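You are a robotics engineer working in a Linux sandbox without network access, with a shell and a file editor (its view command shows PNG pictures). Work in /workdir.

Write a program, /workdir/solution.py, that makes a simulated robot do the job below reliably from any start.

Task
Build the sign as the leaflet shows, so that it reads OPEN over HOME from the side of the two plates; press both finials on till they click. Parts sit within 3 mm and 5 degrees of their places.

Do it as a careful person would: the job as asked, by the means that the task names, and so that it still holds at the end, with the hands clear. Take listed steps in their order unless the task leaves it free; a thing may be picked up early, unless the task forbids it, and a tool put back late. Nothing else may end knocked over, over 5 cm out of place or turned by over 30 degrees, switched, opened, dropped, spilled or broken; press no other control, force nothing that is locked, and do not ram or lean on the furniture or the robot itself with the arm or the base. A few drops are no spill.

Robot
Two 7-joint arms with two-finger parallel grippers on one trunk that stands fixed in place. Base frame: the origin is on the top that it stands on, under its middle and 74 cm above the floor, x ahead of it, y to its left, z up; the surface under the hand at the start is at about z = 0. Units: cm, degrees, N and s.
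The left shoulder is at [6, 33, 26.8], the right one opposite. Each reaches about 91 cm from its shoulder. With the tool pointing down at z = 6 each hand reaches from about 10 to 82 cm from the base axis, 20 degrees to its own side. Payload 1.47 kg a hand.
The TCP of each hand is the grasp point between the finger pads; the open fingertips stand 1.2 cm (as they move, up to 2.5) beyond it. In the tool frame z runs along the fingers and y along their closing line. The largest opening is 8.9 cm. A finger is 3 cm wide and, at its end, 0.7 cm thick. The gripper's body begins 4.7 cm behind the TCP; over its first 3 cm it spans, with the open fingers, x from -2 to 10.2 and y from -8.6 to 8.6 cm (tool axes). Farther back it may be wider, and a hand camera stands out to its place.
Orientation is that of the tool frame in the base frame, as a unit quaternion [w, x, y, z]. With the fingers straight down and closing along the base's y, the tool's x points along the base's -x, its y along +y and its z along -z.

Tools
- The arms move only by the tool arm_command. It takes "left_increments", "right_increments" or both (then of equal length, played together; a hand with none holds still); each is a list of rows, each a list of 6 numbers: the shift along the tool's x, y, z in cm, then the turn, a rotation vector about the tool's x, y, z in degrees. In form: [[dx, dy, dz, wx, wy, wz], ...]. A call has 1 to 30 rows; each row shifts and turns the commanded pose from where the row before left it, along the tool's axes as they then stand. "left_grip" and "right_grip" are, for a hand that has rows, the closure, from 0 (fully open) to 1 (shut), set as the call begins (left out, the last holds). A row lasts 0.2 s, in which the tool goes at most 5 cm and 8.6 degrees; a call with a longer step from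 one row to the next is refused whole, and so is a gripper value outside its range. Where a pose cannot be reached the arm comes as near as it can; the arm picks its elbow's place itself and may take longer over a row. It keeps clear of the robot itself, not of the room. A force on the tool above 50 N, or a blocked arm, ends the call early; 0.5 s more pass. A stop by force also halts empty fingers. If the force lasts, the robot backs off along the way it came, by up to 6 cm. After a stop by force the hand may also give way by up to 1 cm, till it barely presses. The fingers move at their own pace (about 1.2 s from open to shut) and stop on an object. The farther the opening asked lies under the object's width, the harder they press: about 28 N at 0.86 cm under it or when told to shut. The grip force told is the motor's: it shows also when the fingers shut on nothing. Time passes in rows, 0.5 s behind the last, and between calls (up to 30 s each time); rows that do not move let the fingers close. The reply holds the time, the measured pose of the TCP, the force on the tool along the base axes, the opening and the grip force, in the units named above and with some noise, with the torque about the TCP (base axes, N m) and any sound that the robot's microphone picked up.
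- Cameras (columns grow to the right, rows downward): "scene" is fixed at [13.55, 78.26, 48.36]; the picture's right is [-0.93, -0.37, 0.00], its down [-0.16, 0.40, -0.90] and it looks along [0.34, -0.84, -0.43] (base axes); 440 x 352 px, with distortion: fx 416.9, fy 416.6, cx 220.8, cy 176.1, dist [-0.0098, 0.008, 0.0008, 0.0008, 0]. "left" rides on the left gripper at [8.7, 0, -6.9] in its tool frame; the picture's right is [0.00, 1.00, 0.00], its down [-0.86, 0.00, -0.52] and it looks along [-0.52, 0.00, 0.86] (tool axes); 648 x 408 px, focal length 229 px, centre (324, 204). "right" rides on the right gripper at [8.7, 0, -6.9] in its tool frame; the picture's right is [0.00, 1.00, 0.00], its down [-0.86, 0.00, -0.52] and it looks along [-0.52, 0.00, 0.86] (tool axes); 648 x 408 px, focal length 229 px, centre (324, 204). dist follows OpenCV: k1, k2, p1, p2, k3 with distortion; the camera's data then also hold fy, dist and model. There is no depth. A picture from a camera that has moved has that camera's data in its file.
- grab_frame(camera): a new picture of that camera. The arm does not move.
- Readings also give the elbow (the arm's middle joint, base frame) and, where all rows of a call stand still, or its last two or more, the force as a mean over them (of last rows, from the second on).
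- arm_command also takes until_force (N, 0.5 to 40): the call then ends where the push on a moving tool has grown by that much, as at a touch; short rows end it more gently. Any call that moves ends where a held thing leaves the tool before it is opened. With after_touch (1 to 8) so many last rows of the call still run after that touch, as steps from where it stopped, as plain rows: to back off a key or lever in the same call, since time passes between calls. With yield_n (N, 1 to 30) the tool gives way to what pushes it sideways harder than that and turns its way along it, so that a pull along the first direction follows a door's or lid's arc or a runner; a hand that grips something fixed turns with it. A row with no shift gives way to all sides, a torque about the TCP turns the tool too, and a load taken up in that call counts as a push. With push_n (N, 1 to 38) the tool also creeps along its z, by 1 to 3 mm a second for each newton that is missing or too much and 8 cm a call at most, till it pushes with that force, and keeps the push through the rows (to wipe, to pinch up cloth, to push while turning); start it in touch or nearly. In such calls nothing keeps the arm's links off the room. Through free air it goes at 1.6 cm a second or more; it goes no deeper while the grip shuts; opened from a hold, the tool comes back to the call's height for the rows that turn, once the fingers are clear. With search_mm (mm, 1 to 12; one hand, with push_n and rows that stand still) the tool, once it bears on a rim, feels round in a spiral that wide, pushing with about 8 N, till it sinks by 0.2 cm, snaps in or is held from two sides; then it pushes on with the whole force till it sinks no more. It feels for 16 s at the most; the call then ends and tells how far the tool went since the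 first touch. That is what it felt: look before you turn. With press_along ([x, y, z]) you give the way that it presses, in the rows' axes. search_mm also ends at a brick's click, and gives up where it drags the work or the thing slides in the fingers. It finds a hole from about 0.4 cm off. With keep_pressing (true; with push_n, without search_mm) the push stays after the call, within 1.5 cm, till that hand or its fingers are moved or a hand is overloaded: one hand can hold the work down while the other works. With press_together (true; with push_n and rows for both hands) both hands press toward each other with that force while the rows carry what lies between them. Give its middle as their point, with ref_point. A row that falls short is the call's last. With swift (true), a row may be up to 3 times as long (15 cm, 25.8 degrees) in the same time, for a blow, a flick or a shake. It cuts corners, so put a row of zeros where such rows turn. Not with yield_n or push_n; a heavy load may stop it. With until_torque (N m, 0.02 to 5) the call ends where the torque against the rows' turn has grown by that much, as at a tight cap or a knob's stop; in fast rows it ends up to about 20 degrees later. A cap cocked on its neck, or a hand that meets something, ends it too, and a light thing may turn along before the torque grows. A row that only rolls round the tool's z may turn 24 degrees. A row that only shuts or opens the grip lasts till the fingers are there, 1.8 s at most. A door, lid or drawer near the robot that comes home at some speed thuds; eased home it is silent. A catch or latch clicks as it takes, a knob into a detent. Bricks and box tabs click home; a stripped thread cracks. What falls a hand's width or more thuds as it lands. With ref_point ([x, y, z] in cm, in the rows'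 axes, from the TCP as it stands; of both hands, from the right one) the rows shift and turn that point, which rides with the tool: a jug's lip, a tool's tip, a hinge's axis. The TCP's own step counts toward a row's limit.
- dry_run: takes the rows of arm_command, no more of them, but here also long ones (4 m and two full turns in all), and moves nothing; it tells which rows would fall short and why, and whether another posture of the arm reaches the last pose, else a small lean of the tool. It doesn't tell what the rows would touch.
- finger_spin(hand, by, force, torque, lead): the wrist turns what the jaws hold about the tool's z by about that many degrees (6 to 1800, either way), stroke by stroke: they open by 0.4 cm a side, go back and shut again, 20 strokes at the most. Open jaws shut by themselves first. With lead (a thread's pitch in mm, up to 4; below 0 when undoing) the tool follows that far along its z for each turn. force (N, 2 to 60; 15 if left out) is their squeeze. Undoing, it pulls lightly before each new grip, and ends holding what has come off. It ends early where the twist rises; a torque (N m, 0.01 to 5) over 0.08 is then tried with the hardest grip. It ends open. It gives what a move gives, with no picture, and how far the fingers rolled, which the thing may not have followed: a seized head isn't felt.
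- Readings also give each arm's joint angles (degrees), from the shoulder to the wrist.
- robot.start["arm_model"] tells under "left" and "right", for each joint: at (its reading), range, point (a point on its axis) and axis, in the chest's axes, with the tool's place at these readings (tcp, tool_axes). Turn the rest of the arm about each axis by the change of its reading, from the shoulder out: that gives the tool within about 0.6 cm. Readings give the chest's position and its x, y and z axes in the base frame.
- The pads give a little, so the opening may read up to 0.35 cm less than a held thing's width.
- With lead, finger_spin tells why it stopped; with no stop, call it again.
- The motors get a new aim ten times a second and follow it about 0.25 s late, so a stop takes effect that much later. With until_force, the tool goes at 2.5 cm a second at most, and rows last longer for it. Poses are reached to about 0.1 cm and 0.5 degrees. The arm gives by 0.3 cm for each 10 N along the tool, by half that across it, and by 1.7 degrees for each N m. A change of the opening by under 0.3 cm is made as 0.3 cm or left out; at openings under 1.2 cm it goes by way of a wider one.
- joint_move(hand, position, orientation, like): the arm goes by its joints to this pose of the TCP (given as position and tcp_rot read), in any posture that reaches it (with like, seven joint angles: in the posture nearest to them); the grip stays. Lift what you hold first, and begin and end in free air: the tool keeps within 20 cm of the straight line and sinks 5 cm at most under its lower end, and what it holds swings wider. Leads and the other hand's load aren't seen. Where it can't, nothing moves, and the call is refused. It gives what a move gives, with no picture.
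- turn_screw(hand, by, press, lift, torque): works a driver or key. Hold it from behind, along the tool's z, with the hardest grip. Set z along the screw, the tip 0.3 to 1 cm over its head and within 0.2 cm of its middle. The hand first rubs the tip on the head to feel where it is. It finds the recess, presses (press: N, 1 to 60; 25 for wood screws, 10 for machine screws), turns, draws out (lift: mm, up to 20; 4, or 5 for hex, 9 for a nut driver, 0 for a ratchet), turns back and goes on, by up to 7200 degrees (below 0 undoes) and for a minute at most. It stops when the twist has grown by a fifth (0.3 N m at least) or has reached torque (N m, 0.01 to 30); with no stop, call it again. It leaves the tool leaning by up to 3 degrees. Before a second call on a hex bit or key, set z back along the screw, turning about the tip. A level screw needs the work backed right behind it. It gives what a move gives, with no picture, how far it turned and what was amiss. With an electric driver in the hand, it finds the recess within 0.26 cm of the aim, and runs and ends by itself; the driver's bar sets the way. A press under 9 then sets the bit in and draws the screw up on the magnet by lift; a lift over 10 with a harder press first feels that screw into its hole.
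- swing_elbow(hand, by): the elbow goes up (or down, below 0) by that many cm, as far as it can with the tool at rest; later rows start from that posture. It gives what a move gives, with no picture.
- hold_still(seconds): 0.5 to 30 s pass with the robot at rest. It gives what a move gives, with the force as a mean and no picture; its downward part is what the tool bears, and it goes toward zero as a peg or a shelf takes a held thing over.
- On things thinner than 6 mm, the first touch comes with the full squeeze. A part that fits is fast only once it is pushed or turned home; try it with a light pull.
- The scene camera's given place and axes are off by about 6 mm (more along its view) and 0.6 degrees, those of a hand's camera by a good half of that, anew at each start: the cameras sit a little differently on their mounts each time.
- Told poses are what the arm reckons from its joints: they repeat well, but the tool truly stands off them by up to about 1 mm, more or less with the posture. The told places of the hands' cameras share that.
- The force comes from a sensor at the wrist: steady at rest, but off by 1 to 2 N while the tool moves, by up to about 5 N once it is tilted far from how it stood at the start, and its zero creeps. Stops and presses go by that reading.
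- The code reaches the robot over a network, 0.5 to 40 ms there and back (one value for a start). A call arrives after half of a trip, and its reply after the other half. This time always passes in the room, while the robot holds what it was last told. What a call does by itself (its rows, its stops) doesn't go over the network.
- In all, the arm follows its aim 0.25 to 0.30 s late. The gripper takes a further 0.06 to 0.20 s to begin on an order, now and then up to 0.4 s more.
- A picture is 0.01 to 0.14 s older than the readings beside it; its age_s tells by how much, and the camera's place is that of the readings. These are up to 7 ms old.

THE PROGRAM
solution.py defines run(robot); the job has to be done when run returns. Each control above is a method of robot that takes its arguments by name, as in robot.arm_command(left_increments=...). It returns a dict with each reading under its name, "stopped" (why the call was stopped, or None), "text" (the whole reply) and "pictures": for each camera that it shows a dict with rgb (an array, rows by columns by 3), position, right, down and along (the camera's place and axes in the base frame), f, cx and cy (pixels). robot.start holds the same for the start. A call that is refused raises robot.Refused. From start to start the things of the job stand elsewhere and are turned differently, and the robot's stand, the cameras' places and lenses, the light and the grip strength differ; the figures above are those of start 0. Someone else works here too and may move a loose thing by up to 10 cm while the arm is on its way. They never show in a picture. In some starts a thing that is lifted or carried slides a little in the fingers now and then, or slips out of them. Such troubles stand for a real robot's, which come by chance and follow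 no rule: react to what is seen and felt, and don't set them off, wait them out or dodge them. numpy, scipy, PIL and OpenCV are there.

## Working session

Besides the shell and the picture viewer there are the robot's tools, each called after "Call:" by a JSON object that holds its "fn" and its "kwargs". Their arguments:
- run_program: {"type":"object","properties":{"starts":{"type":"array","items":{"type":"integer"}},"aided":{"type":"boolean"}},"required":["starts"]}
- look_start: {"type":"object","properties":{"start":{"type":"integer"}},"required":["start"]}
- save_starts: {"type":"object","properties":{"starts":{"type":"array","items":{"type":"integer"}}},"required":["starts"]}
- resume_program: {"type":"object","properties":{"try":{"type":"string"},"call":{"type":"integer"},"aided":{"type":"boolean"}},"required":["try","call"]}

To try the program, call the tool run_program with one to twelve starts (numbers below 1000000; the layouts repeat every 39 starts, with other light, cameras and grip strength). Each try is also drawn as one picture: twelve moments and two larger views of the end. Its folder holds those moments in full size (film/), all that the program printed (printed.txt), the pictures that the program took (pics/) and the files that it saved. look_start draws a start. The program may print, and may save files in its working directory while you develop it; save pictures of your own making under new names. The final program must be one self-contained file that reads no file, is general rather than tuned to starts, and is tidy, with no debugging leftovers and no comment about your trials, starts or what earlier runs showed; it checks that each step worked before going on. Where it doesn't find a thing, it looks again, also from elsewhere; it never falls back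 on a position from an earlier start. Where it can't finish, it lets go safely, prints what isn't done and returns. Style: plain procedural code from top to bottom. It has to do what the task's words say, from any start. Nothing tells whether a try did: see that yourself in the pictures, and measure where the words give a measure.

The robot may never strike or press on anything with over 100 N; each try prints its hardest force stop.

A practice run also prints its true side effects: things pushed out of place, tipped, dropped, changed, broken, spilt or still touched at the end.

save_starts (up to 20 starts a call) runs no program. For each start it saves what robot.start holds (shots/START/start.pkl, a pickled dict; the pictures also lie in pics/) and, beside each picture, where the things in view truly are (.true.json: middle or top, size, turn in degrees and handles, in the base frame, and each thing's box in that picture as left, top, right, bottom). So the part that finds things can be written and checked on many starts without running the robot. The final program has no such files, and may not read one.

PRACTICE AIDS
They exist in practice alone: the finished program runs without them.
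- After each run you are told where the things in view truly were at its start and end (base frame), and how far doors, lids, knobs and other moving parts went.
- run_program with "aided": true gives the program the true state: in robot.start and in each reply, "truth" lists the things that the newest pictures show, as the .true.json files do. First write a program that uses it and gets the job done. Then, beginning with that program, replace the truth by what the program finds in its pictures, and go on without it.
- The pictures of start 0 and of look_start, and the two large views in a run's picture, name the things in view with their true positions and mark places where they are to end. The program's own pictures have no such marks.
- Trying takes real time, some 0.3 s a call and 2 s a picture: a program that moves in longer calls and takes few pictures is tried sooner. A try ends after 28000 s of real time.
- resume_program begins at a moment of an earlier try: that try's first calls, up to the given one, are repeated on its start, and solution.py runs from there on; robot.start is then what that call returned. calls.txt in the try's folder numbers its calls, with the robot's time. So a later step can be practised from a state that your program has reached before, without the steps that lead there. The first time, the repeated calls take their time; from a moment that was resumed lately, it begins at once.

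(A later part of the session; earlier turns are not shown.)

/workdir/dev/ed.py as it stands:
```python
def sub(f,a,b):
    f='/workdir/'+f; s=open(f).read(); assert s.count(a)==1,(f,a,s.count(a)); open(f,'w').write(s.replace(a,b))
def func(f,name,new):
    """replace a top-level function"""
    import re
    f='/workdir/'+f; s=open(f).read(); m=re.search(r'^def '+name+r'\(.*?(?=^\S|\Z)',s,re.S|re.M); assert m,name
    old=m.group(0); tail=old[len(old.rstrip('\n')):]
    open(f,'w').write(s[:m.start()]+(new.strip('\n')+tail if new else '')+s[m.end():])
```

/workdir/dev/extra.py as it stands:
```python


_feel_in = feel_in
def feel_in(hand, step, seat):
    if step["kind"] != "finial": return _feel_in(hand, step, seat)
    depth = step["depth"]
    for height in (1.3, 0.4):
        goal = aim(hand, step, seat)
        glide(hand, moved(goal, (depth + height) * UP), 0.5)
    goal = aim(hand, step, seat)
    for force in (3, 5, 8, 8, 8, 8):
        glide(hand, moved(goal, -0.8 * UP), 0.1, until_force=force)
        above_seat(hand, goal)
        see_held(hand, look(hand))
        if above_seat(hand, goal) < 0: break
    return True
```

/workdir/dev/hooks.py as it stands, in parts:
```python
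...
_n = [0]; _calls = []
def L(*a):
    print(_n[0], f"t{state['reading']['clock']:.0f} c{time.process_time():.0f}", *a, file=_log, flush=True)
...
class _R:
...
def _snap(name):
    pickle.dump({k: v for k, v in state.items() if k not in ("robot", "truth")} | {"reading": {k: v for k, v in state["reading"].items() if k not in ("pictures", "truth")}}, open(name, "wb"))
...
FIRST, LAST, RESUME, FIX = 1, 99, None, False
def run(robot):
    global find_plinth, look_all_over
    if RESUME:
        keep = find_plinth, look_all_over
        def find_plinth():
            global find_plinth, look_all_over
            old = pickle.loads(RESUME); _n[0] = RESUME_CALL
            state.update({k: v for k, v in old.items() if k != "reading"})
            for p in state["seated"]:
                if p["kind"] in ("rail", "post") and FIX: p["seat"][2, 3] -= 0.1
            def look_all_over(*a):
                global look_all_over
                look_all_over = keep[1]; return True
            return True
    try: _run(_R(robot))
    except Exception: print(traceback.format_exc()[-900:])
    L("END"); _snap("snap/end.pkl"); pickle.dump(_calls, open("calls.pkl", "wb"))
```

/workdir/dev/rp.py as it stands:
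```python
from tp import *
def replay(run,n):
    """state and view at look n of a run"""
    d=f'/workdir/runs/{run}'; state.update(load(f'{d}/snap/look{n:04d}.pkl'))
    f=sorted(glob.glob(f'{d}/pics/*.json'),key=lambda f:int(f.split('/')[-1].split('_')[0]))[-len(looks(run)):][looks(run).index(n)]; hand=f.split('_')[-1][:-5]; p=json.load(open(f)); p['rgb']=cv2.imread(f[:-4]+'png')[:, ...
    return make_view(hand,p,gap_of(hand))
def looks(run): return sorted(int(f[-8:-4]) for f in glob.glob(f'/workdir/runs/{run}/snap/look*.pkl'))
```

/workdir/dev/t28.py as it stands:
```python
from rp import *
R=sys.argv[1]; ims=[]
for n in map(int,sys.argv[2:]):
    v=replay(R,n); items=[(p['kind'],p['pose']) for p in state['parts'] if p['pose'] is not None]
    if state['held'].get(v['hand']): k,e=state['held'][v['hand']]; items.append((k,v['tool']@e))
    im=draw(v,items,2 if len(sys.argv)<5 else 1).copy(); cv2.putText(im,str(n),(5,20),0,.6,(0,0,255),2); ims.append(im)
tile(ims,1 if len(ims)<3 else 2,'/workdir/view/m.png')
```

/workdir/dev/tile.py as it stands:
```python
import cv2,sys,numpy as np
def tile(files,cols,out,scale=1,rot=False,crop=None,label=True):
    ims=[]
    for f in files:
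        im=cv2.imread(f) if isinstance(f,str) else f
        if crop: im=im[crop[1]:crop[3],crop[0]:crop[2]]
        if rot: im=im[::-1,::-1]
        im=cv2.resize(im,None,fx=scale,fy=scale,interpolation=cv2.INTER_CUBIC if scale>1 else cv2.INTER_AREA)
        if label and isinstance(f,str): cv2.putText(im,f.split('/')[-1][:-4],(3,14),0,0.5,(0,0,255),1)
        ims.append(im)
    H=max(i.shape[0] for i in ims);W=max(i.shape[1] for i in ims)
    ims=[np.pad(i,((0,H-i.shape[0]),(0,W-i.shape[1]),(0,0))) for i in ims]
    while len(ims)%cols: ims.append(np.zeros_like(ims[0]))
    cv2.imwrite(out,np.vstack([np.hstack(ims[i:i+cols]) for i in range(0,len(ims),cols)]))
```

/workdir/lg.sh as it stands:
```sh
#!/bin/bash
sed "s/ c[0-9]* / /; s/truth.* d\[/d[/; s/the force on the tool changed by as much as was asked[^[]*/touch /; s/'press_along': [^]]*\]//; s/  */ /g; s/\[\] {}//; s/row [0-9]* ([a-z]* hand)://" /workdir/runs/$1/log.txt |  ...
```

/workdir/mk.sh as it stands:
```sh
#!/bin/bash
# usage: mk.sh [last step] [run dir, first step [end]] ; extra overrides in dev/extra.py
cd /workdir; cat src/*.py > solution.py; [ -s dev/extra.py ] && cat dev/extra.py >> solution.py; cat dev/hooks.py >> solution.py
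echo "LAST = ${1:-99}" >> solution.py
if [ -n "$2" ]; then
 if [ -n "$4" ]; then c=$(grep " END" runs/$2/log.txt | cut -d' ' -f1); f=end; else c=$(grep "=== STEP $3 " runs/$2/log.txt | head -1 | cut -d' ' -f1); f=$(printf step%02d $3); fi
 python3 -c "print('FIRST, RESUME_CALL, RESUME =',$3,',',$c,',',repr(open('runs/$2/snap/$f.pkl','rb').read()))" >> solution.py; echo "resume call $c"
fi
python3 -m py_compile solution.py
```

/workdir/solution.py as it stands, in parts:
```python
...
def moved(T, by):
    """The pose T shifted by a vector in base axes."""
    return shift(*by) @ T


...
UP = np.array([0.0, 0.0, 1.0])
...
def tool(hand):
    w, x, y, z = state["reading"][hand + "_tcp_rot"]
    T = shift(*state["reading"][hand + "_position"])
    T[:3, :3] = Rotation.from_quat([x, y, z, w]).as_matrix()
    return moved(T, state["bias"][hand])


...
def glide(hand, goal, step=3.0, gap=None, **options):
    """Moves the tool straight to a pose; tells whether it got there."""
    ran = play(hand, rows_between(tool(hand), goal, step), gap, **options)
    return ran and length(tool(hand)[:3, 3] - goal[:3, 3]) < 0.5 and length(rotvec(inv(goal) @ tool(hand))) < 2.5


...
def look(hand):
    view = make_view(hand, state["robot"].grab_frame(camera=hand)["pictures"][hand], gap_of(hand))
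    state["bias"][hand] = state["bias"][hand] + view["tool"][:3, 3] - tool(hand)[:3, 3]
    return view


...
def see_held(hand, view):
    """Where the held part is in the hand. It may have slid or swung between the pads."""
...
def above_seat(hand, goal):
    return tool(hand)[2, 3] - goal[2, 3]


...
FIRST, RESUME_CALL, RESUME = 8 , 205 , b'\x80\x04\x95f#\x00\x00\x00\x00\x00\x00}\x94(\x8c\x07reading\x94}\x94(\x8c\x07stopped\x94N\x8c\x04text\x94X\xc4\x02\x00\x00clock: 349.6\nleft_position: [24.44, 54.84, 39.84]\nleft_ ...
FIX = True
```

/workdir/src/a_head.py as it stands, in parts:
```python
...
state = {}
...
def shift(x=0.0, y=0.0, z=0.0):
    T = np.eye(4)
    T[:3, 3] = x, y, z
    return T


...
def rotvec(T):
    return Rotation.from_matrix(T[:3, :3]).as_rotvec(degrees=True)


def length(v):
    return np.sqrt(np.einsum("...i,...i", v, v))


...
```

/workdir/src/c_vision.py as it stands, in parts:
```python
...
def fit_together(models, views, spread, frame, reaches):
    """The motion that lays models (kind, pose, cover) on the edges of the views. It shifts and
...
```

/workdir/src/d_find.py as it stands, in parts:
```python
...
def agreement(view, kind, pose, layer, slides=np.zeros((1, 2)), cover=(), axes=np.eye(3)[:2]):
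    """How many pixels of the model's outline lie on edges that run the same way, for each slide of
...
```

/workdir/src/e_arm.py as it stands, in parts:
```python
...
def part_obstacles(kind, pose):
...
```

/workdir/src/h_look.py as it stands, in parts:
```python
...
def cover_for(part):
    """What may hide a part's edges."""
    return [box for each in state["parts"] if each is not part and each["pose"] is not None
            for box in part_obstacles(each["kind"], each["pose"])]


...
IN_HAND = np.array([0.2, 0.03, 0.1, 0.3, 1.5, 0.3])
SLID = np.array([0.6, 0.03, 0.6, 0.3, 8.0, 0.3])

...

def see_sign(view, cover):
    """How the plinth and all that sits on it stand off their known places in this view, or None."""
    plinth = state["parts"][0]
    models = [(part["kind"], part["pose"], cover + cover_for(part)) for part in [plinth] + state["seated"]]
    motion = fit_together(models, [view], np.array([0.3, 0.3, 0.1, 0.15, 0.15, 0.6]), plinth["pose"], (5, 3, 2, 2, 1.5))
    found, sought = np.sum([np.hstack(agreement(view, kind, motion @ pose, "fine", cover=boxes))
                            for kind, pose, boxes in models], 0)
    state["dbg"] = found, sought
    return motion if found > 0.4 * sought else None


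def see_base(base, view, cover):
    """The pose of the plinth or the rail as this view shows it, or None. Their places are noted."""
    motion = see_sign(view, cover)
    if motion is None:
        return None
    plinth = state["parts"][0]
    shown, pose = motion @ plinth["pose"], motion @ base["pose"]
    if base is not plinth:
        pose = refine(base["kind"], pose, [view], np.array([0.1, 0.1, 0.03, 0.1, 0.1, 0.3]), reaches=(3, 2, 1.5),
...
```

```bash
cd /workdir/dev && export OMP_NUM_THREADS=1 OPENBLAS_NUM_THREADS=1 && cat lib.py | head -60; ls ../runs/014_start4 ../runs/014_start4/snap; python3 t28.py 014_start4 220
```

```text
import glob,pickle,sys,json,time
sys.path.insert(0,'/workdir/dev')
for f in sorted(glob.glob('/workdir/src/*.py')): exec(compile(open(f).read(),f,'exec'),globals())
from tile import tile
np.set_printoptions(legacy="1.25",precision=3,suppress=True,linewidth=200)
def load(f): return pickle.load(open(f,'rb'))
def reset(): state['missed']=[]; state['dice']=np.random.default_rng(0); state['sides']=[-44,46]; state['bias']={h:np.zeros(3) for h in HANDS}; state['leaflet']=None; state['camera_error']={h:np.eye(4) for h in HANDS}
reset()
def pview(f,hand):
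    p=load(f); return make_view(hand,p,p['read'][hand+'_finger_gap'] if 'read' in p else 8.88)
def draw(view,items,scale=2,crop=None,mask=False,half=60):
    im=cv2.resize(np.ascontiguousarray(view['rgb'][:,:,::-1]),None,fx=scale,fy=scale,interpolation=cv2.INTER_CUBIC)
    if mask: im[cv2.resize(view['free'],None,fx=scale,fy=scale,interpolation=0)==0,2]=120
    for kind,T in items:
        P,D=outline(kind,apply(inv(T),camera_of(view)[:3,3])); px,d=project(view,apply(T,P))
        for u in px[(d>3)&(abs(px).max(1)<2000)]: cv2.circle(im,tuple(np.int32(np.round((u+.5)*scale-.5))),0 if scale<3 else 1,(0,0,255) if kind!='day' else (0,255,255),-1)
    if crop is not None:
        c=np.int32(project(view,np.array(crop))[0]*scale); im=np.pad(im,((600,600),(600,600),(0,0))); c=np.clip(c,0,[648*scale,408*scale])+600; h=half*scale
        im=im[c[1]-h:c[1]+h,c[0]-h:c[0]+h]
    return im
class Fake:
    class Refused(Exception): pass
    def __init__(s,n): s.start=load(f'/workdir/shots/{n}/start.pkl'); s.r=dict(s.start); s.n=0; s.t=0; s.r['truth']=[]
    def joint_move(s,hand,position,orientation,like):
        s.r=dict(s.r); s.t+=1+abs(np.array(like)-s.r[hand+'_joint angles']).max()/45; s.r[hand+'_joint angles']=like; s.r[hand+'_position']=position; s.r[hand+'_tcp_rot']=orientation; s.n+=1; return s.r
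    def grab_frame(s,camera): return s.start
../runs/014_start4:
calls.pkl
calls.txt
film
film.png
log.txt
pics
printed.txt
snap
solution.py
texts.txt

../runs/014_start4/snap:
end.pkl
look0209.pkl
look0211.pkl
look0215.pkl
look0220.pkl
step08.pkl
```

View /workdir/start0/pics/000_scene.png

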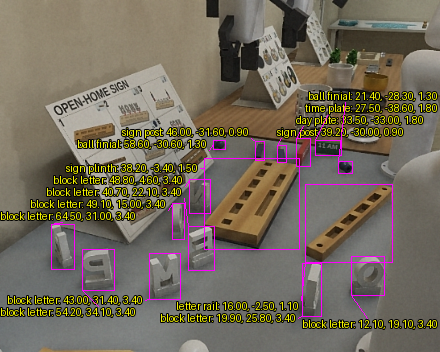

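View /workdir/view/m.png

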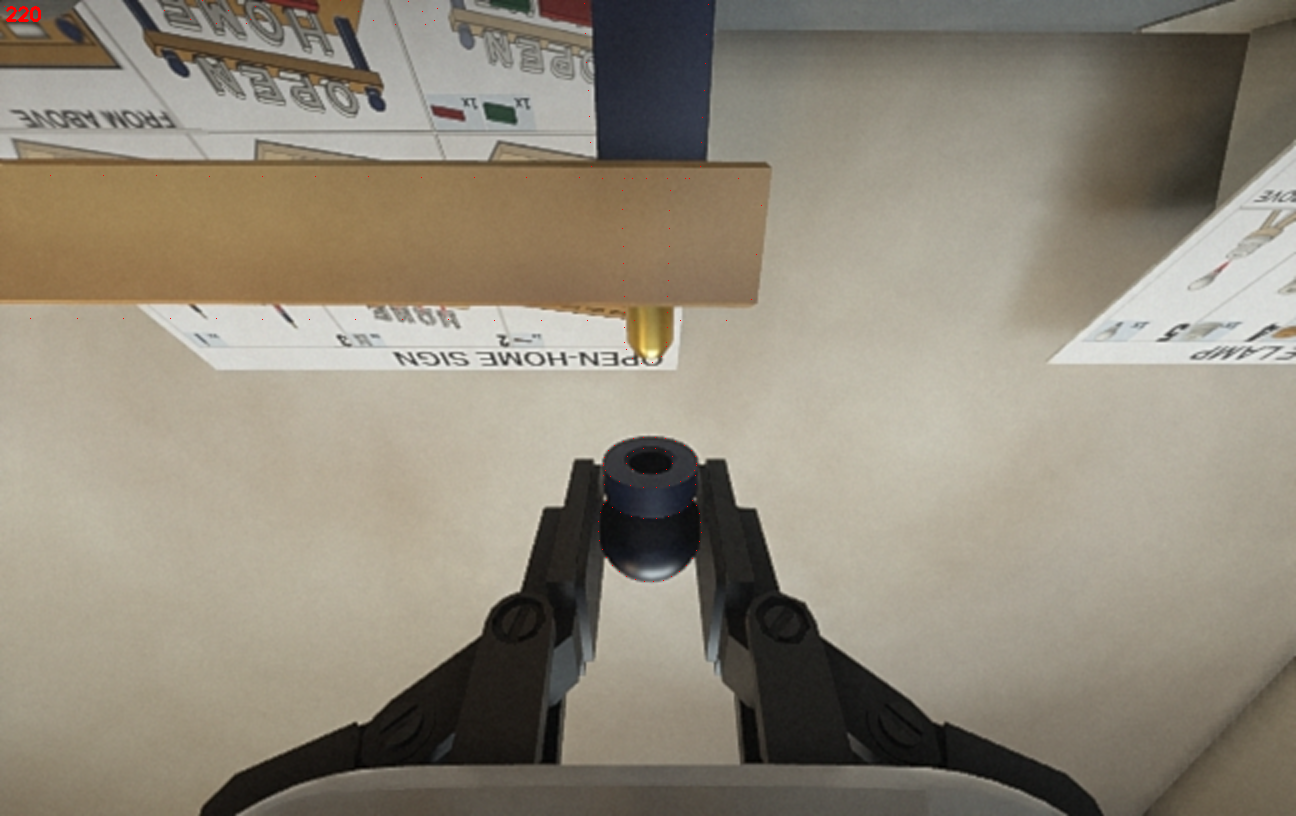

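```bash
cd /workdir/dev && export OMP_NUM_THREADS=1 OPENBLAS_NUM_THREADS=1 && python3 - <<'E'
from ed import *
func('src/h_look.py','see_sign','''
def see_sign(view, cover):
    """How the plinth and all that sits on it stand off their known places in this view, or None."""
    plinth = state["parts"][0]
    models = [(part["kind"], part["pose"], cover + cover_for(part)) for part in [plinth] + state["seated"]]
    slides, axes = np.mgrid[-0.6:0.61:0.06, -0.6:0.61:0.06].reshape(2, -1).T, view["told"][:3, :2].T
    found = sum(agreement(view, kind, pose, "coarse", slides, boxes, axes)[0] for kind, pose, boxes in models)
    slid = shift(*slides[np.argmax(found * (1 - 0.2 * length(slides)))] @ axes)
    motion = fit_together(moved_models(models, slid), [view], SIGN_PLAY, slid @ plinth["pose"], (4, 3, 2, 2, 1.5)) @ slid
    found, sought = np.sum([np.hstack(agreement(view, kind, pose, "fine", cover=boxes))
                            for kind, pose, boxes in moved_models(models, motion)], 0)
    state["dbg"] = found, sought
    return motion if found > 0.4 * sought else None


def moved_models(models, motion):
    return [(kind, motion @ pose, [(motion @ middle, half, radius) for middle, half, radius in cover])
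            for kind, pose, cover in models]
''')
sub('src/h_look.py','SLID = np.array','SIGN_PLAY = np.array([0.3, 0.3, 0.15, 0.15, 0.15, 0.6])\nSLID = np.array')
E
cat > t29.py <<'E'
from rp import *
R=sys.argv[1]
for n in map(int,sys.argv[2:]):
    v=replay(R,n); h=v['hand']; cov=part_obstacles(state['held'][h][0],v['tool']@state['held'][h][1]) if state['held'].get(h) else []
    m=see_sign(v,cov); P=state['parts'][0]['pose']
    print(n,np.array(state['dbg']).round(),None if m is None else [(p['kind'],(m@p['pose'])[:3,3]-p['pose'][:3,3]) for p in state['seated'][-1:]],None if m is None else rotvec(m))
    for p in state['seated']: print(p['kind'],p['pose'][:3,3],p['seat'][:3,3])
E
python3 t29.py 014_start4 220
```

```text
220 [604. 724.] [('rail', array([ 0.105,  0.11 , -0.231]))] [ 0.011 -0.     0.424]
H [40.515  7.261  1.6  ] [-9.3  1.6  1.6]
O [40.561  1.061  1.6  ] [-3.1  1.6  1.6]
M [40.608 -5.139  1.6  ] [3.1 1.6 1.6]
E [ 40.654 -11.338   1.6  ] [9.3 1.6 1.6]
post [40.472 12.961  1.5  ] [-15.    1.6   1.4]
post [ 40.697 -17.038   1.5  ] [15.   1.6  1.4]
rail [40.585 -2.039 10.9  ] [ 0.   1.6 10.8]
```

```bash
cd /workdir && sed -i 's/if p\["kind"\] in ("rail", "post") and FIX: p\["seat"\]\[2, 3\] -= 0.1/if FIX: p["seat"][2, 3] = 10.8 if p["kind"] == "rail" else 1.4; move_sign(state["parts"][0]["pose"])/' dev/hooks.py && ./mk.sh 13 011_start4 8 end; echo "FIX = True" >> solution.py
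```

```text
resume call 205
```

Call:
{"fn": "resume_program", "kwargs": {"try": "011_start4", "call": 205, "aided": true}}

```text
start 4: the program ran to its end; ended at 626 s after 186 calls; force stops 0; side effects: none; picture: runs/015_start4/film.png
truly, at the start (base frame, cm): sign plinth middle [39.1, -2.0, 1.5], turned -89.0 degrees; letter rail middle [13.3, -7.6, 1.1], turned 93.0 degrees; block letter middle [50.4, -7.4, 3.4], turned 175.0 degrees; block letter middle [30.8, 34.1, 3.4], turned 42.0 degrees; block letter middle [22.8, 5.1, 3.4], turned -48.0 degrees; block letter middle [14.5, 15.0, 3.4], turned -113.0 degrees; block letter middle [51.0, 8.8, 3.4], turned -91.0 degrees; block letter middle [31.6, 20.2, 3.4], turned 41.0 degrees; block letter middle [20.6, 35.7, 3.4], turned -139.0 degrees; block letter middle [27.5, -11.2, 3.4], turned -16.0 degrees; sign post middle [39.3, -32.8, 0.9], turned 92.0 degrees; sign post middle [50.1, -34.1, 0.9], turned 104.0 degrees; day plate middle [34.0, -34.8, 1.8], turned 86.0 degrees; time plate middle [26.5, -28.7, 1.8], turned 64.0 degrees; ball finial middle [49.3, -14.7, 1.3], turned 122.0 degrees; ball finial middle [62.4, -37.6, 1.3], turned 122.0 degrees
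truly, at the end (base frame, cm): sign plinth middle [39.1, -2.0, 1.5], turned -89.0 degrees; letter rail middle [40.7, -1.9, 11.9], turned -89.0 degrees; block letter middle [40.6, 7.3, 4.8], turned -89.0 degrees; block letter middle [40.7, 7.4, 14.8], turned -89.0 degrees; block letter middle [40.7, -5.0, 4.8], turned -89.0 degrees; block letter middle [40.8, -11.2, 4.8], turned -89.0 degrees; block letter middle [40.7, 1.6, 5.4], turned -89.0 degrees; block letter middle [40.7, 1.2, 14.8], turned -89.0 degrees; block letter middle [40.8, -5.0, 14.8], turned -90.0 degrees; block letter middle [40.9, -11.2, 14.8], turned -90.0 degrees; sign post middle [40.5, 13.1, 7.9], turned 1.0 degrees; sign post middle [40.8, -16.9, 7.9], turned -180.0 degrees; day plate middle [34.0, -34.8, 1.8], turned 86.0 degrees; time plate middle [26.5, -28.7, 1.8], turned 64.0 degrees; ball finial middle [40.8, -16.9, 14.9], turned -13.0 degrees; ball finial middle [40.5, 13.1, 14.9], turned -179.0 degrees
not done: day
```

```bash
cd /workdir && ./lg.sh 015_start4 170 | grep -v "see_base\|plan_carry" | head -120
```

```text
205 t350 === STEP 8 finial
209 t359 still_there True finial 0.70 [ 61.28 -36.04 1.15][ 43. 77. -46.9] d[ 0.23 -0.12 0. ] yaw 122.0 tilt 85
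211 t360 still_there True finial 0.69 [ 61.35 -36.09 1.15][ 42.7 77.1 -46.6] d[ 0.15 -0.08 0. ] yaw 122.0 tilt 85
215 t366 see_held 0.73 vs prior [ 0.01 0.01 -0.07][-0. 0.89 0.02] at [2.06 0.01 1.52][ 0. -94.1 0. ] d[ 0.07 -0.03 -0.05] yaw 121.0 tilt 85
215 t366 take finial True
220 t373 see_held 0.88 vs prior [ 0.03 0.01 -0.09][-0. 0.28 0.03] at [2.08 0.01 1.5 ][ 0. -94.7 0. ] d[ 0.25 -0.05 0.09] yaw -180.0 tilt 1
220 t373 see_sign 0.75 of 753 [-0.13 0.17 -0.06][-0. 0. 0.5]
220 t373 aim miss [-0.28 -0.06 3.87] [-0.06 0.21 -0.24]
222 t375 see_held 0.87 vs prior [ 0.02 0.01 -0.08][-0. 0.21 0.02] at [2.07 0.01 1.51][ 0. -94.8 0. ] d[ 0.17 -0.01 0.16] yaw -180.0 tilt 1
222 t375 see_sign 0.67 of 1206 [ 0.03 -0. -0.1 ][ 0. -0.1 0.2]
222 t375 aim miss [0.05 0.01 2.76] [ 0.06 0.16 -0.55]
224 t376 see_held 0.68 vs prior [-0.05 0.01 -0.01][ 0. -0.46 0.01] at [1.99 0.01 1.58][ 0. -95.5 0. ] d[ 0.17 -0.02 0.08] yaw -179.0 tilt 1
224 t376 see_sign 0.67 of 1521 [-0.01 -0.04 -0.08][ 0. -0.1 -0.1]
224 t376 aim miss [-0.03 -0.01 1.78] [-0.06 -0.43 0.08]
225 t376 arm_command r {'until_force': 3} stop:  touch [39.35, 13.02, 15.34] F [-0.4, -0.8, 1.1] gap 2.67 [] {'stopped in row 19 (right hand)': "the force on the tool cha
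225 t381 above_seat [ 0.01 -0.02 0.21]
226 t381 see_held 0.38 vs prior [-0.06 0. -0.02][ 0. 0.01 -0. ] at [1.98 0. 1.57][ 0. -95. -0.] d[ 0.1 -0.02 0.03] yaw -179.0 tilt 1
226 t381 above_seat [ 0.03 -0.01 0.21]
227 t381 arm_command r {'until_force': 5} stop:  touch [39.32, 13.04, 15.33] F [-0.6, -1.3, 1.7] gap 2.67 [] {'stopped in row 5 (right hand)': "the force on the tool chan
227 t383 above_seat [0. 0.01 0.2 ]
228 t383 see_held 0.37 vs prior [-0.06 0. -0.02][ 0. 0.01 -0. ] at [1.98 0. 1.57][ 0. -95. -0.] d[ 0.14 -0.04 0.05] yaw -179.0 tilt 1
228 t383 above_seat [0. 0.02 0.19]
229 t383 arm_command r {'until_force': 8} stop:  touch [39.3, 13.03, 15.33] F [-0.5, -0.8, 2.5] gap 2.67 [] {'stopped in row 8 (right hand)': "the force on the tool chang
229 t385 above_seat [-0.02 0.01 0.19]
230 t385 see_held 0.39 vs prior [-0.07 0. -0.02][ 0. 0.01 -0. ] at [1.98 0. 1.57][ 0. -95. -0.] d[ 0.14 -0.02 0.06] yaw -179.0 tilt 1
230 t385 above_seat [-0. -0. 0.19]
231 t385 arm_command r {'until_force': 8} stop:  touch [39.39, 13.06, 15.32] F [-0.3, -1.2, 2.8] gap 2.67 [] {'stopped in row 7 (right hand)': "the force on the tool chan
231 t388 above_seat [0.09 0.03 0.18]
232 t388 see_held 0.37 vs prior [-0.07 0. -0.02][ 0. 0.01 -0. ] at [1.98 0. 1.57][ 0. -95. -0.] d[0.17 0.04 0.05] yaw -180.0 tilt 1
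232 t388 above_seat [0.07 0.04 0.2 ]
233 t388 arm_command r {'until_force': 8} stop:  touch [39.38, 13.03, 15.33] F [-0.3, -0.7, 2.5] gap 2.67 [] {'stopped in row 8 (right hand)': "the force on the tool chan
233 t390 above_seat [0.06 0.01 0.21]
234 t390 see_held 0.38 vs prior [-0.07 0. -0.02][ 0. 0.01 -0. ] at [1.98 0. 1.57][ 0. -95. -0.] d[ 0.11 -0.05 0.05] yaw -179.0 tilt 2
234 t390 above_seat [0.03 0.02 0.2 ]
235 t390 arm_command r {'until_force': 8} stop:  touch [39.4, 13.02, 15.32] F [-0.5, -0.6, 1.5] gap 2.67 [] {'stopped in row 8 (right hand)': "the force on the tool chang
235 t392 above_seat [0.05 0.01 0.19]
236 t392 see_held 0.37 vs prior [-0.07 0. -0.02][ 0. 0.01 -0. ] at [1.98 0. 1.57][ 0. -95. -0.] d[ 0.19 -0. 0.05] yaw -179.0 tilt 1
236 t392 above_seat [ 0.06 -0.02 0.19]
239 t396 insert finial True
239 t396 === STEP 9 finial
245 t406 still_there False finial 0.41 [ 48.28 -13.19 1.15][ 42.8 77.1 -46.7] d[-0.17 -0.17 0. ] yaw -168.0 tilt 85
255 t420 locate 4v finial[ 48. -13.3 1.2]0.65/138
255 t420 find_again finial True near [ 48.28 -13.19 1.15] fallen False
255 t420 take finial False
259 t431 still_there True finial 0.67 [ 48.1 -13.34 1.15][ 44.2 76.5 -48.2] d[0.05 0.01 0. ] yaw -168.0 tilt 85
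261 t432 still_there True finial 0.71 [ 48.09 -13.32 1.15][ 44.2 76.5 -48.3] d[ 0.07 -0.02 0. ] yaw -168.0 tilt 85
265 t438 see_held 0.70 vs prior [ 0.01 0.01 -0.04][-0.04 -0.67 0.02] at [0.47 0.01 3.31][ 0. -140.7 0.1] d[ 0.06 0.06 -0.01] yaw -168.0 tilt 84
265 t438 take finial True
269 t444 see_held 0.50 vs prior [-0.02 0. 0.02][-0.01 -0.47 0.01] at [0.43 0. 3.37][ 0. -140.5 0. ] d[ 0.01 -0. 0.05] yaw -11.0 tilt 1
269 t444 see_sign 0.69 of 2721 [ 0.02 -0.13 -0.01][ 0.1 0. -0.4]
269 t444 aim miss [0.27 0.03 3.86] [0.12 0.48 0.59]
271 t446 see_held 0.53 vs prior [-0.01 -0. 0.01][-0.01 -0.61 0.01] at [ 0.44 -0. 3.36][ 0. -140.6 0. ] d[ 0.05 -0.05 -0.02] yaw -12.0 tilt 0
271 t446 see_sign 0.67 of 2753 [-0.02 0.01 0. ][ 0. 0. -0.]
271 t446 aim miss [ 0.03 -0.1 2.73] [ 0.34 0.13 -0.36]
273 t448 see_held 0.53 vs prior [-0.02 -0. 0.02][-0.01 -0.46 0.01] at [ 0.43 -0. 3.37][ 0. -140.5 0. ] d[ 0.1 -0.03 0.06] yaw -11.0 tilt 0
273 t448 see_sign 0.70 of 2788 [ 0.01 -0.01 -0.02][-0. 0. -0.]
273 t448 aim miss [-0.01 0.08 1.78] [-0.18 -0.12 0.21]
274 t448 arm_command r {'until_force': 3} stop:  touch [42.33, -17.69, 16.05] F [0.0, -0.1, 1.9] gap 2.61 [] {'stopped in row 19 (right hand)': "the force on the tool cha
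274 t452 above_seat [-0.01 0.06 0.2 ]
275 t452 see_held 0.52 vs prior [-0.01 -0.01 0.03][ 0. -0.1 0.01] at [ 0.45 -0.01 3.38][ 0. -140.1 0. ] d[0.09 0.02 0.05] yaw -11.0 tilt 0
275 t452 above_seat [0.01 0.04 0.21]
276 t452 arm_command r {'until_force': 5} stop:  touch [42.35, -17.68, 16.05] F [-0.2, 0.0, 2.1] gap 2.61 [] {'stopped in row 5 (right hand)': "the force on the tool chan
276 t454 above_seat [0.03 0.05 0.21]
277 t454 see_held 0.48 vs prior [ 0.02 -0. 0.02][-0. -0.05 0. ] at [ 0.48 -0. 3.37][ 0. -140.1 0. ] d[0.05 0.02 0.06] yaw -11.0 tilt 0
277 t454 above_seat [0.02 0.06 0.21]
278 t454 arm_command r {'until_force': 8} stop:  touch [42.36, -17.7, 16.04] F [-0.4, -0.2, 2.4] gap 2.61 [] {'stopped in row 6 (right hand)': "the force on the tool chan
278 t456 above_seat [0.03 0.04 0.2 ]
279 t456 see_held 0.53 vs prior [-0.01 -0.01 0.02][ 0. -0.08 0.01] at [ 0.45 -0.01 3.36][ 0. -140.1 0. ] d[ 0.05 -0.08 0.04] yaw -11.0 tilt 0
279 t456 above_seat [0.04 0.03 0.21]
280 t456 arm_command r {'until_force': 8} stop:  touch [42.3, -17.69, 16.05] F [-0.1, -0.4, 1.9] gap 2.61 [] {'stopped in row 6 (right hand)': "the force on the tool chan
280 t458 above_seat [-0.02 0.04 0.22]
281 t458 see_held 0.53 vs prior [ 0.01 -0.01 0.01][ 0. -0.16 0.02] at [ 0.46 -0.01 3.35][ 0. -140.2 0. ] d[-0.02 0.01 0.03] yaw -12.0 tilt 0
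281 t458 above_seat [-0.01 0.04 0.22]
282 t458 arm_command r {'until_force': 8} stop:  touch [42.29, -17.69, 16.04] F [0.3, -0.5, 2.0] gap 2.61 [] {'stopped in row 6 (right hand)': "the force on the tool chan
282 t460 above_seat [-0.02 0.04 0.21]
283 t460 see_held 0.52 vs prior [ 0. -0.01 0.01][ 0. -0.13 0.01] at [ 0.46 -0.01 3.36][ 0. -140.1 0. ] d[-0.01 0. 0.04] yaw -12.0 tilt 0
283 t460 above_seat [-0.02 0.05 0.21]
284 t460 arm_command r {'until_force': 8} stop:  touch [42.31, -17.7, 16.04] F [0.2, 0.1, 2.2] gap 2.61 [] {'stopped in row 5 (right hand)': "the force on the tool change
284 t462 above_seat [0. 0.04 0.21]
285 t462 see_held 0.53 vs prior [ 0. -0.01 0.01][ 0. -0.14 0.01] at [ 0.46 -0.01 3.36][ 0. -140.1 0. ] d[0.07 0.02 0.03] yaw -12.0 tilt 0
285 t462 above_seat [0. 0.03 0.21]
288 t465 insert finial True
288 t465 === STEP 10 O
292 t475 still_there True O 0.80 [30.68 34.12 0. ][ 0. 0. 42.3] d[ 0.12 -0.02 -0.05] yaw 42.0 tilt 0
294 t476 still_there True O 0.79 [30.78 34.15 -0. ][ 0. 0. 41.9] d[ 0.02 -0.05 -0.05] yaw 42.0 tilt 0
298 t482 see_held 0.68 vs prior [-0.06 0.01 0.03][-0.1 -0.03 0.03] at [1.46 0.01 6.39][ 0. -165. 0.1] d[-0.02 -0.04 0.02] yaw 42.0 tilt 0
298 t482 take O True
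302 t489 see_held 0.69 vs prior [-0.03 -0. 0. ][-0.01 -0.65 0. ] at [ 1.49 -0. 6.37][ -0. -165.7 0. ] d[ 0.08 -0. -0.03] yaw -89.0 tilt 0
302 t489 see_sign 0.88 of 1090 [ 0. -0.04 0.02][-0. 0.1 -0.1]
302 t489 aim miss [-0.08 0.23 4.05] [-0.59 0.13 0.21]
304 t491 see_held 0.75 vs prior [-0.03 0. 0. ][-0.03 -0.59 0.02] at [1.49 0. 6.37][ 0. -165.6 0. ] d[ 0.1 -0.04 0.02] yaw -89.0 tilt 1
304 t491 see_sign 0.87 of 1106 [0. 0.04 0.07][0.1 0.1 0. ]
304 t491 aim miss [-0.03 -0.06 2.86] [-0.18 0.06 0.08]
306 t492 see_held 0.74 vs prior [ 0.03 0.01 -0.02][-0.02 0.11 0.02] at [1.55 0.01 6.34][ 0. -164.9 0. ] d[ 0.12 -0.03 -0. ] yaw -90.0 tilt 1
306 t492 see_sign 0.86 of 1152 [-0. -0.02 0.06][0.1 0. 0.1]
306 t492 aim miss [ 0.05 -0.02 2.09] [ 0.72 -0.02 -0.47]
308 t494 arm_command r {'until_force': 5} stop:  touch [40.6, 7.5, 17.95] F [0.3, 0.2, 0.3] gap 1.39 [] {'stopped in row 11 (right hand)': "the force on the tool changed 
308 t497 above_seat [-0. -0.01 0. ]
308 t497 above_seat [-0. -0.01 0. ]
311 t500 insert O True
311 t500 === STEP 11 P
315 t506 still_there True P 0.65 [31.4 20.15 0. ][-0. -0. 41.1] d[ 0.2 0.05 -0.05] yaw 41.0 tilt 0
317 t508 still_there True P 0.69 [31.42 20.14 0. ][-0. -0. 41.5] d[ 0.18 0.06 -0.05] yaw 41.0 tilt 0
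321 t513 see_held 0.71 vs prior [ 0.02 -0.01 -0.02][ 0.04 0.15 -0.02] at [ 0.02 -0.01 6.19][-180. 0. 0.2] d[ 0.15 0.04 -0.02] yaw 42.0 tilt 0
321 t513 take P True
325 t519 see_held 0.59 vs prior [ 0.03 -0.01 -0.03][ 0.03 0.27 -0.01] at [ 0.03 -0.01 6.18][-180. 0. 0.4] d[ 0.15 -0.18 -0.02] yaw -89.0 tilt 1
325 t519 see_sign 0.89 of 1169 [-0.02 -0.07 0. ][-0.2 0. -0. ]
325 t519 aim miss [-0.15 0.09 4.08] [-0.55 -0.3 0.01]
327 t521 see_held 0.57 vs prior [ 0.04 -0.01 -0.05][ 0.02 -0.12 -0.01] at [ 0.04 -0.01 6.16][-180. 0. -0.2] d[ 0.12 -0.09 -0.04] yaw -89.0 tilt 1
327 t521 see_sign 0.89 of 1186 [ 0.02 -0.02 0.01][-0.2 0. 0. ]
327 t521 aim miss [ 0.02 -0.02 2.98] [ 0.56 -0.21 -0.07]
329 t522 see_held 0.70 vs prior [ 0.04 -0. -0.06][ 0.02 -1. -0. ] at [ 0.04 -0. 6.15][-180. 0. -1.6] d[ 0.13 -0.03 -0.03] yaw -89.0 tilt 0
329 t522 see_sign 0.89 of 1220 [0.02 0.03 0.04][-0.2 0.1 -0.1]
329 t522 aim miss [-0. -0.07 1.95] [1.21 0.31 0.07]
331 t524 arm_command r {'until_force': 5} stop:  touch [40.71, 1.28, 17.61] F [0.3, 0.7, 0.8] gap 1.39 [] {'stopped in row 12 (right hand)': "the force on the tool change
331 t527 above_seat [0.03 0.01 0.04]
331 t527 above_seat [0.03 0.01 0.04]
334 t530 insert P True
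334 t530 === STEP 12 E
339 t544 still_there True E 0.84 [20.58 35.63 -0. ][ -0. 0. -139.2] d[ 0.02 0.07 -0.05] yaw -139.0 tilt 0
```

View /workdir/runs/015_start4/film.png

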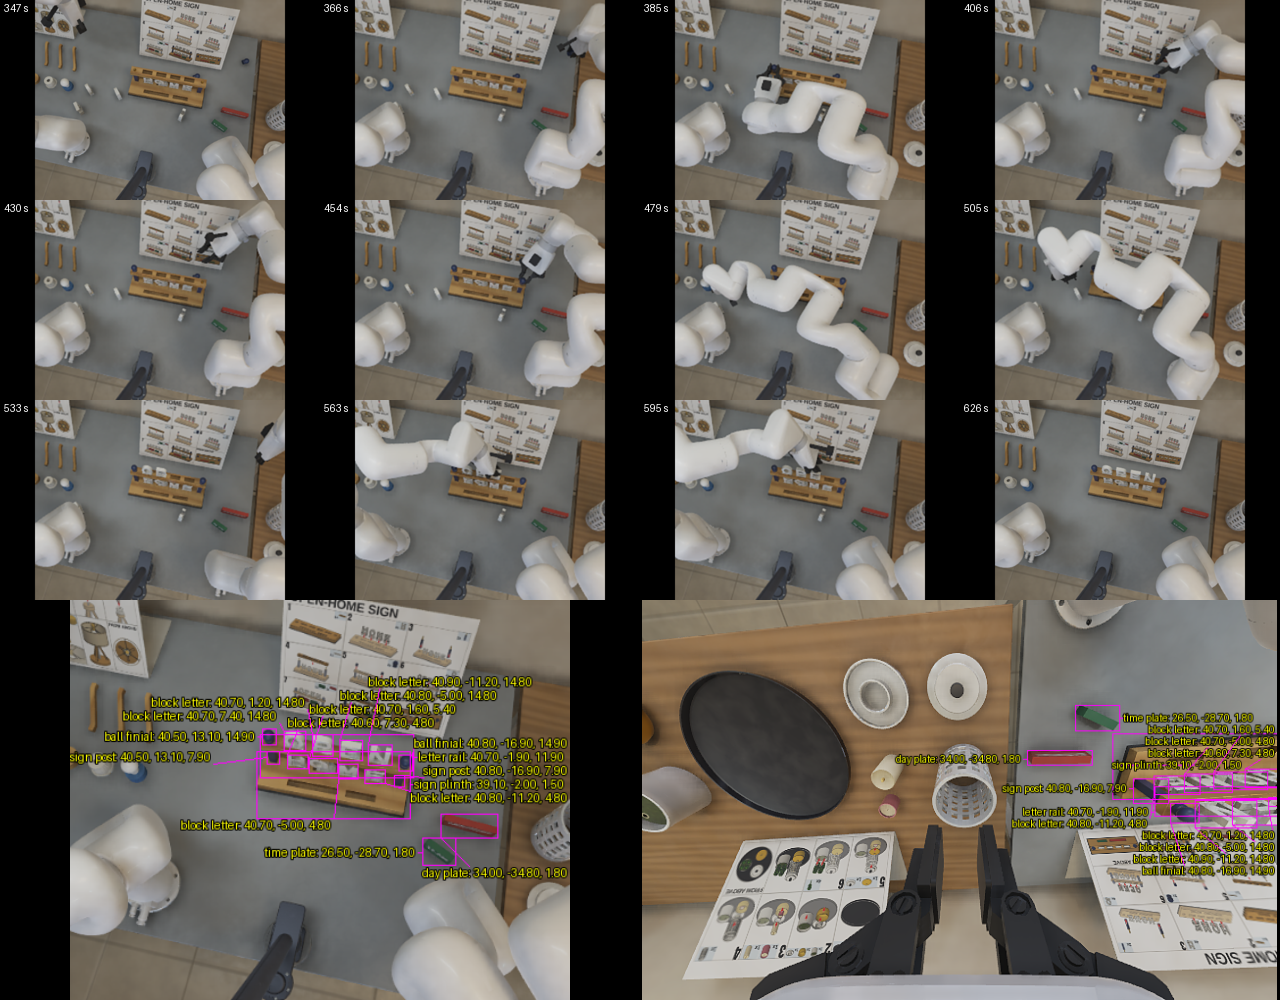

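```bash
cd /workdir && cat > mkx.sh <<'E'
#!/bin/bash
# usage: mkx.sh run snapfile call experiment.py
cd /workdir; cat src/*.py dev/hooks.py $4 > solution.py
python3 -c "print('RESUME_CALL, RESUME =',$3,',',repr(open('runs/$1/snap/$2.pkl','rb').read()))" >> solution.py
cat >> solution.py <<'X'
def run(robot):
    state.update(pickle.loads(RESUME)); state.update(robot=_R(robot), reading=robot.start); _n[0] = RESUME_CALL
    try: experiment()
    except Exception: print(traceback.format_exc()[-900:])
    L("END"); _snap("snap/end.pkl"); pickle.dump(_calls, open("calls.pkl", "wb"))
X
python3 -m py_compile solution.py
E
chmod +x mkx.sh; cat > dev/x1.py <<'E'
def experiment():
    hand = "right"
    goal = moved(tool(hand), -1.78 * UP)
    glide(hand, moved(goal, -0.8 * UP), 0.2, until_force=4)
    for force in (12, 17, 22, 28, 34, 40):
        glide(hand, moved(goal, -1.2 * UP), 0.1, until_force=force)
        above_seat(hand, goal)
        see_held(hand, look(hand))
        print(force, state["reading"]["text"][:50])
E
./mkx.sh 015_start4 look0224 224 dev/x1.py; grep -A25 "^#229" runs/015_start4/texts.txt | head -30 | cut -c1-400
```

```text
#229 arm_command
clock: 385.4
left_position: [24.41, 54.85, 39.84]
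left_tcp_rot: [0.0, -0.055, 0.998, -0.001]
left_contact_force: [-0.6, 0.3, 0.1]
left_moment: [-0.05, -0.08, 0.0]
left_finger_gap: 3.96
left_grasp_force: 0.0
left_joint angles: [-50.3, -34.8, 0.2, 119.9, 0.2, 95.1, 136.2]
left_elbow: [-1.91, 23.4, 53.82]
right_position: [39.3, 13.03, 15.33]
right_tcp_rot: [0.674, -0.005, 0.738, 0.006]
right_contact_force: [-0.5, -0.8, 2.5]
right_moment: [0.0, 0.04, 0.11]
right_finger_gap: 2.67
right_grasp_force: 27.1
right_joint angles: [75.2, 29.3, 2.3, 120.5, -99.8, 79.6, -30.1]
right_elbow: [10.59, -14.7, 49.8]
right joints allow a turn about the tool's z of: [200.0, -140.0]
chest position: [-0.01, -0.0, 26.79]
chest axes: [[1.0, 0.0, 0.0], [0.0, 1.0, 0.0], [0.0, 0.0, 1.0]]
stopped in row 8 (right hand): the force on the tool changed by as much as was asked; the commanded pose now lies on the row's line, as far along as the tool got
#231 arm_command
clock: 387.6
left_position: [24.41, 54.84, 39.84]
left_tcp_rot: [0.0, -0.055, 0.998, -0.001]
```

Call:
{"fn": "resume_program", "kwargs": {"try": "015_start4", "call": 224, "aided": true}}

```text
start 4: the program ran to its end; ended at 397 s after 13 calls; force stops 1, the hardest at 50 N; side effects: sign rail is still touched; sign knob1 is still touched; picture: runs/016_start4/film.png
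truly, at the start (base frame, cm): sign plinth middle [39.1, -2.0, 1.5], turned -89.0 degrees; letter rail middle [13.3, -7.6, 1.1], turned 93.0 degrees; block letter middle [50.4, -7.4, 3.4], turned 175.0 degrees; block letter middle [30.8, 34.1, 3.4], turned 42.0 degrees; block letter middle [22.8, 5.1, 3.4], turned -48.0 degrees; block letter middle [14.5, 15.0, 3.4], turned -113.0 degrees; block letter middle [51.0, 8.8, 3.4], turned -91.0 degrees; block letter middle [31.6, 20.2, 3.4], turned 41.0 degrees; block letter middle [20.6, 35.7, 3.4], turned -139.0 degrees; block letter middle [27.5, -11.2, 3.4], turned -16.0 degrees; sign post middle [39.3, -32.8, 0.9], turned 92.0 degrees; sign post middle [50.1, -34.1, 0.9], turned 104.0 degrees; day plate middle [34.0, -34.8, 1.8], turned 86.0 degrees; time plate middle [26.5, -28.7, 1.8], turned 64.0 degrees; ball finial middle [49.3, -14.7, 1.3], turned 122.0 degrees; ball finial middle [62.4, -37.6, 1.3], turned 122.0 degrees
truly, at the end (base frame, cm): sign plinth middle [39.1, -2.0, 1.5], turned -89.0 degrees; letter rail middle [41.0, -1.9, 11.9], turned -90.0 degrees; block letter middle [40.6, 7.3, 4.8], turned -89.0 degrees; block letter middle [30.8, 34.1, 3.4], turned 42.0 degrees; block letter middle [40.8, -11.2, 4.8], turned -89.0 degrees; block letter middle [40.7, 1.6, 5.4], turned -89.0 degrees; block letter middle [31.6, 20.2, 3.4], turned 41.0 degrees; block letter middle [20.6, 35.7, 3.4], turned -139.0 degrees; block letter middle [27.5, -11.2, 3.4], turned -16.0 degrees; sign post middle [40.7, 13.1, 7.9], turned 1.0 degrees; sign post middle [41.0, -16.9, 7.9], turned -179.0 degrees; day plate middle [34.0, -34.8, 1.8], turned 86.0 degrees; time plate middle [26.5, -28.7, 1.8], turned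 64.0 degrees; ball finial middle [49.0, -14.8, 1.3], turned -168.0 degrees; ball finial middle [40.9, 13.2, 14.8], turned -180.0 degrees; sign leaflet middle [65.0, -5.1, 13.3], turned -90.0 degrees
12 clock: 381.4
left_position: [24.42, 54.86, 39.83]

17 clock: 385.1
left_position: [24.42, 54.86, 39.83]

22 clock: 388.5
left_position: [24.41, 54.85, 39.84]

28 clock: 391.8
left_position: [24.4, 54.85, 39.85]
l
34 clock: 394.2
left_position: [24.4, 54.85, 39.85]
l
40 clock: 396.7
left_position: [24.42, 54.86, 39.83]
```

```bash
cd /workdir && cut -c1-420 runs/016_start4/log.txt | sed 's/the force on the tool changed by as much as was asked[^[]*/touch /; s/{.stopped in row[^}]*}//' ; grep -i "sound\|click\|heard" runs/016_start4/texts.txt; cd dev; python3 t28.py 016_start4 227 229 231 233 235 237
```

```text
225 t376 c1     arm_command r {'until_force': 4} stop: row 11 (right hand): touch [39.39, 13.07, 15.36] F [-0.5, -0.9, 1.0] gap 2.67 [] 
226 t379 c1     arm_command r {'until_force': 12} stop: row 9 (right hand): touch [39.36, 13.08, 15.34] F [-0.8, -1.0, 2.6] gap 2.67 [] 
226 t381 c1 above_seat [0.06 0.05 0.21]
227 t381 c1 see_held 0.35 vs prior [-0.07  0.   -0.02][ 0.    0.01 -0.  ] at [1.97 0.   1.57][  0. -95.  -0.] truth l finial d[0.11 0.07 0.04] yaw -179.0 tilt 1
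228 t381 c1     arm_command r {'until_force': 17} stop: row 14 (right hand): touch [39.4, 13.17, 15.15] F [-0.2, 0.3, 2.0] gap 2.67 ['heard: snap'] {'heard': 'snap', 'stopped in row 14 (right hand)': "the force on the tool changed by as much as was asked; the commanded pose now lies on the row's line, as far along as the tool got"}
228 t385 c1 above_seat [ 0.11  0.11 -0.  ]
229 t385 c2 see_held 0.35 vs prior [-0.11  0.   -0.04][ 0.    0.01 -0.  ] at [1.93 0.   1.56][  0. -95.  -0.] truth l finial d[ 0.2  -0.07  0.06] yaw -180.0 tilt 1
230 t385 c2     arm_command r {'until_force': 22} stop: None [39.43, 13.11, 15.07] F [-1.2, -1.1, 20.4] gap 2.67 [] {}
230 t388 c2 above_seat [ 0.12  0.1  -0.06]
231 t388 c2 see_held 0.35 vs prior [-0.16  0.   -0.05][ 0.    0.01 -0.  ] at [1.89 0.   1.54][  0. -95.  -0.] truth l finial d[ 0.15 -0.03  0.  ] yaw -179.0 tilt 2
232 t388 c2     arm_command r {'until_force': 28} stop: None [39.51, 13.07, 14.61] F [-1.1, -2.7, 31.6] gap 2.67 [] {}
232 t392 c2 above_seat [ 0.22  0.08 -0.53]
233 t392 c2 see_held 0.34 vs prior [0. 0. 0.][0. 0. 0.] at [0.68 0.   0.1 ][ -0.  -47.9  -0. ] truth l finial d[ 0.27 -0.04 -0.32] yaw -180.0 tilt 1
234 t392 c2     arm_command r {'until_force': 34} stop: None [39.52, 13.12, 14.6] F [-0.3, -4.0, 42.2] gap 2.67 [] {}
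234 t394 c2 above_seat [ 0.24  0.08 -0.54]
235 t394 c2 see_held 0.32 vs prior [ 0.   -0.   -0.01][-0.01 -0.02 -0.  ] at [0.68 0.   0.09][ -0.  -47.9  -0. ] truth l finial d[ 0.27  0.   -0.32] yaw -180.0 tilt 2
236 t394 c2     arm_command r {'until_force': 40} stop: row 8 (right hand): the force on the tool passed its limit at 50 N (the reading [39.53, 13.08, 14.64] F [-0.3, -0.2, 2.1] gap 2.67 [] {'stops so far': '1, the hardest at 50 N', 'stopped in row 8 (right hand)': 'the force on the tool passed its limit at 50 N (the readings are from after the stop); the commanded pose is now the measured one'}
236 t397 c2 above_seat [ 0.24  0.05 -0.5 ]
237 t397 c3 see_held 0.37 vs prior [ 0.   -0.   -0.01][-0.   -0.03 -0.  ] at [0.68 0.   0.09][ -0.  -47.9  -0. ] truth l finial d[ 0.26  0.04 -0.27] yaw -180.0 tilt 2
237 t397 c3 END
heard: snap
```

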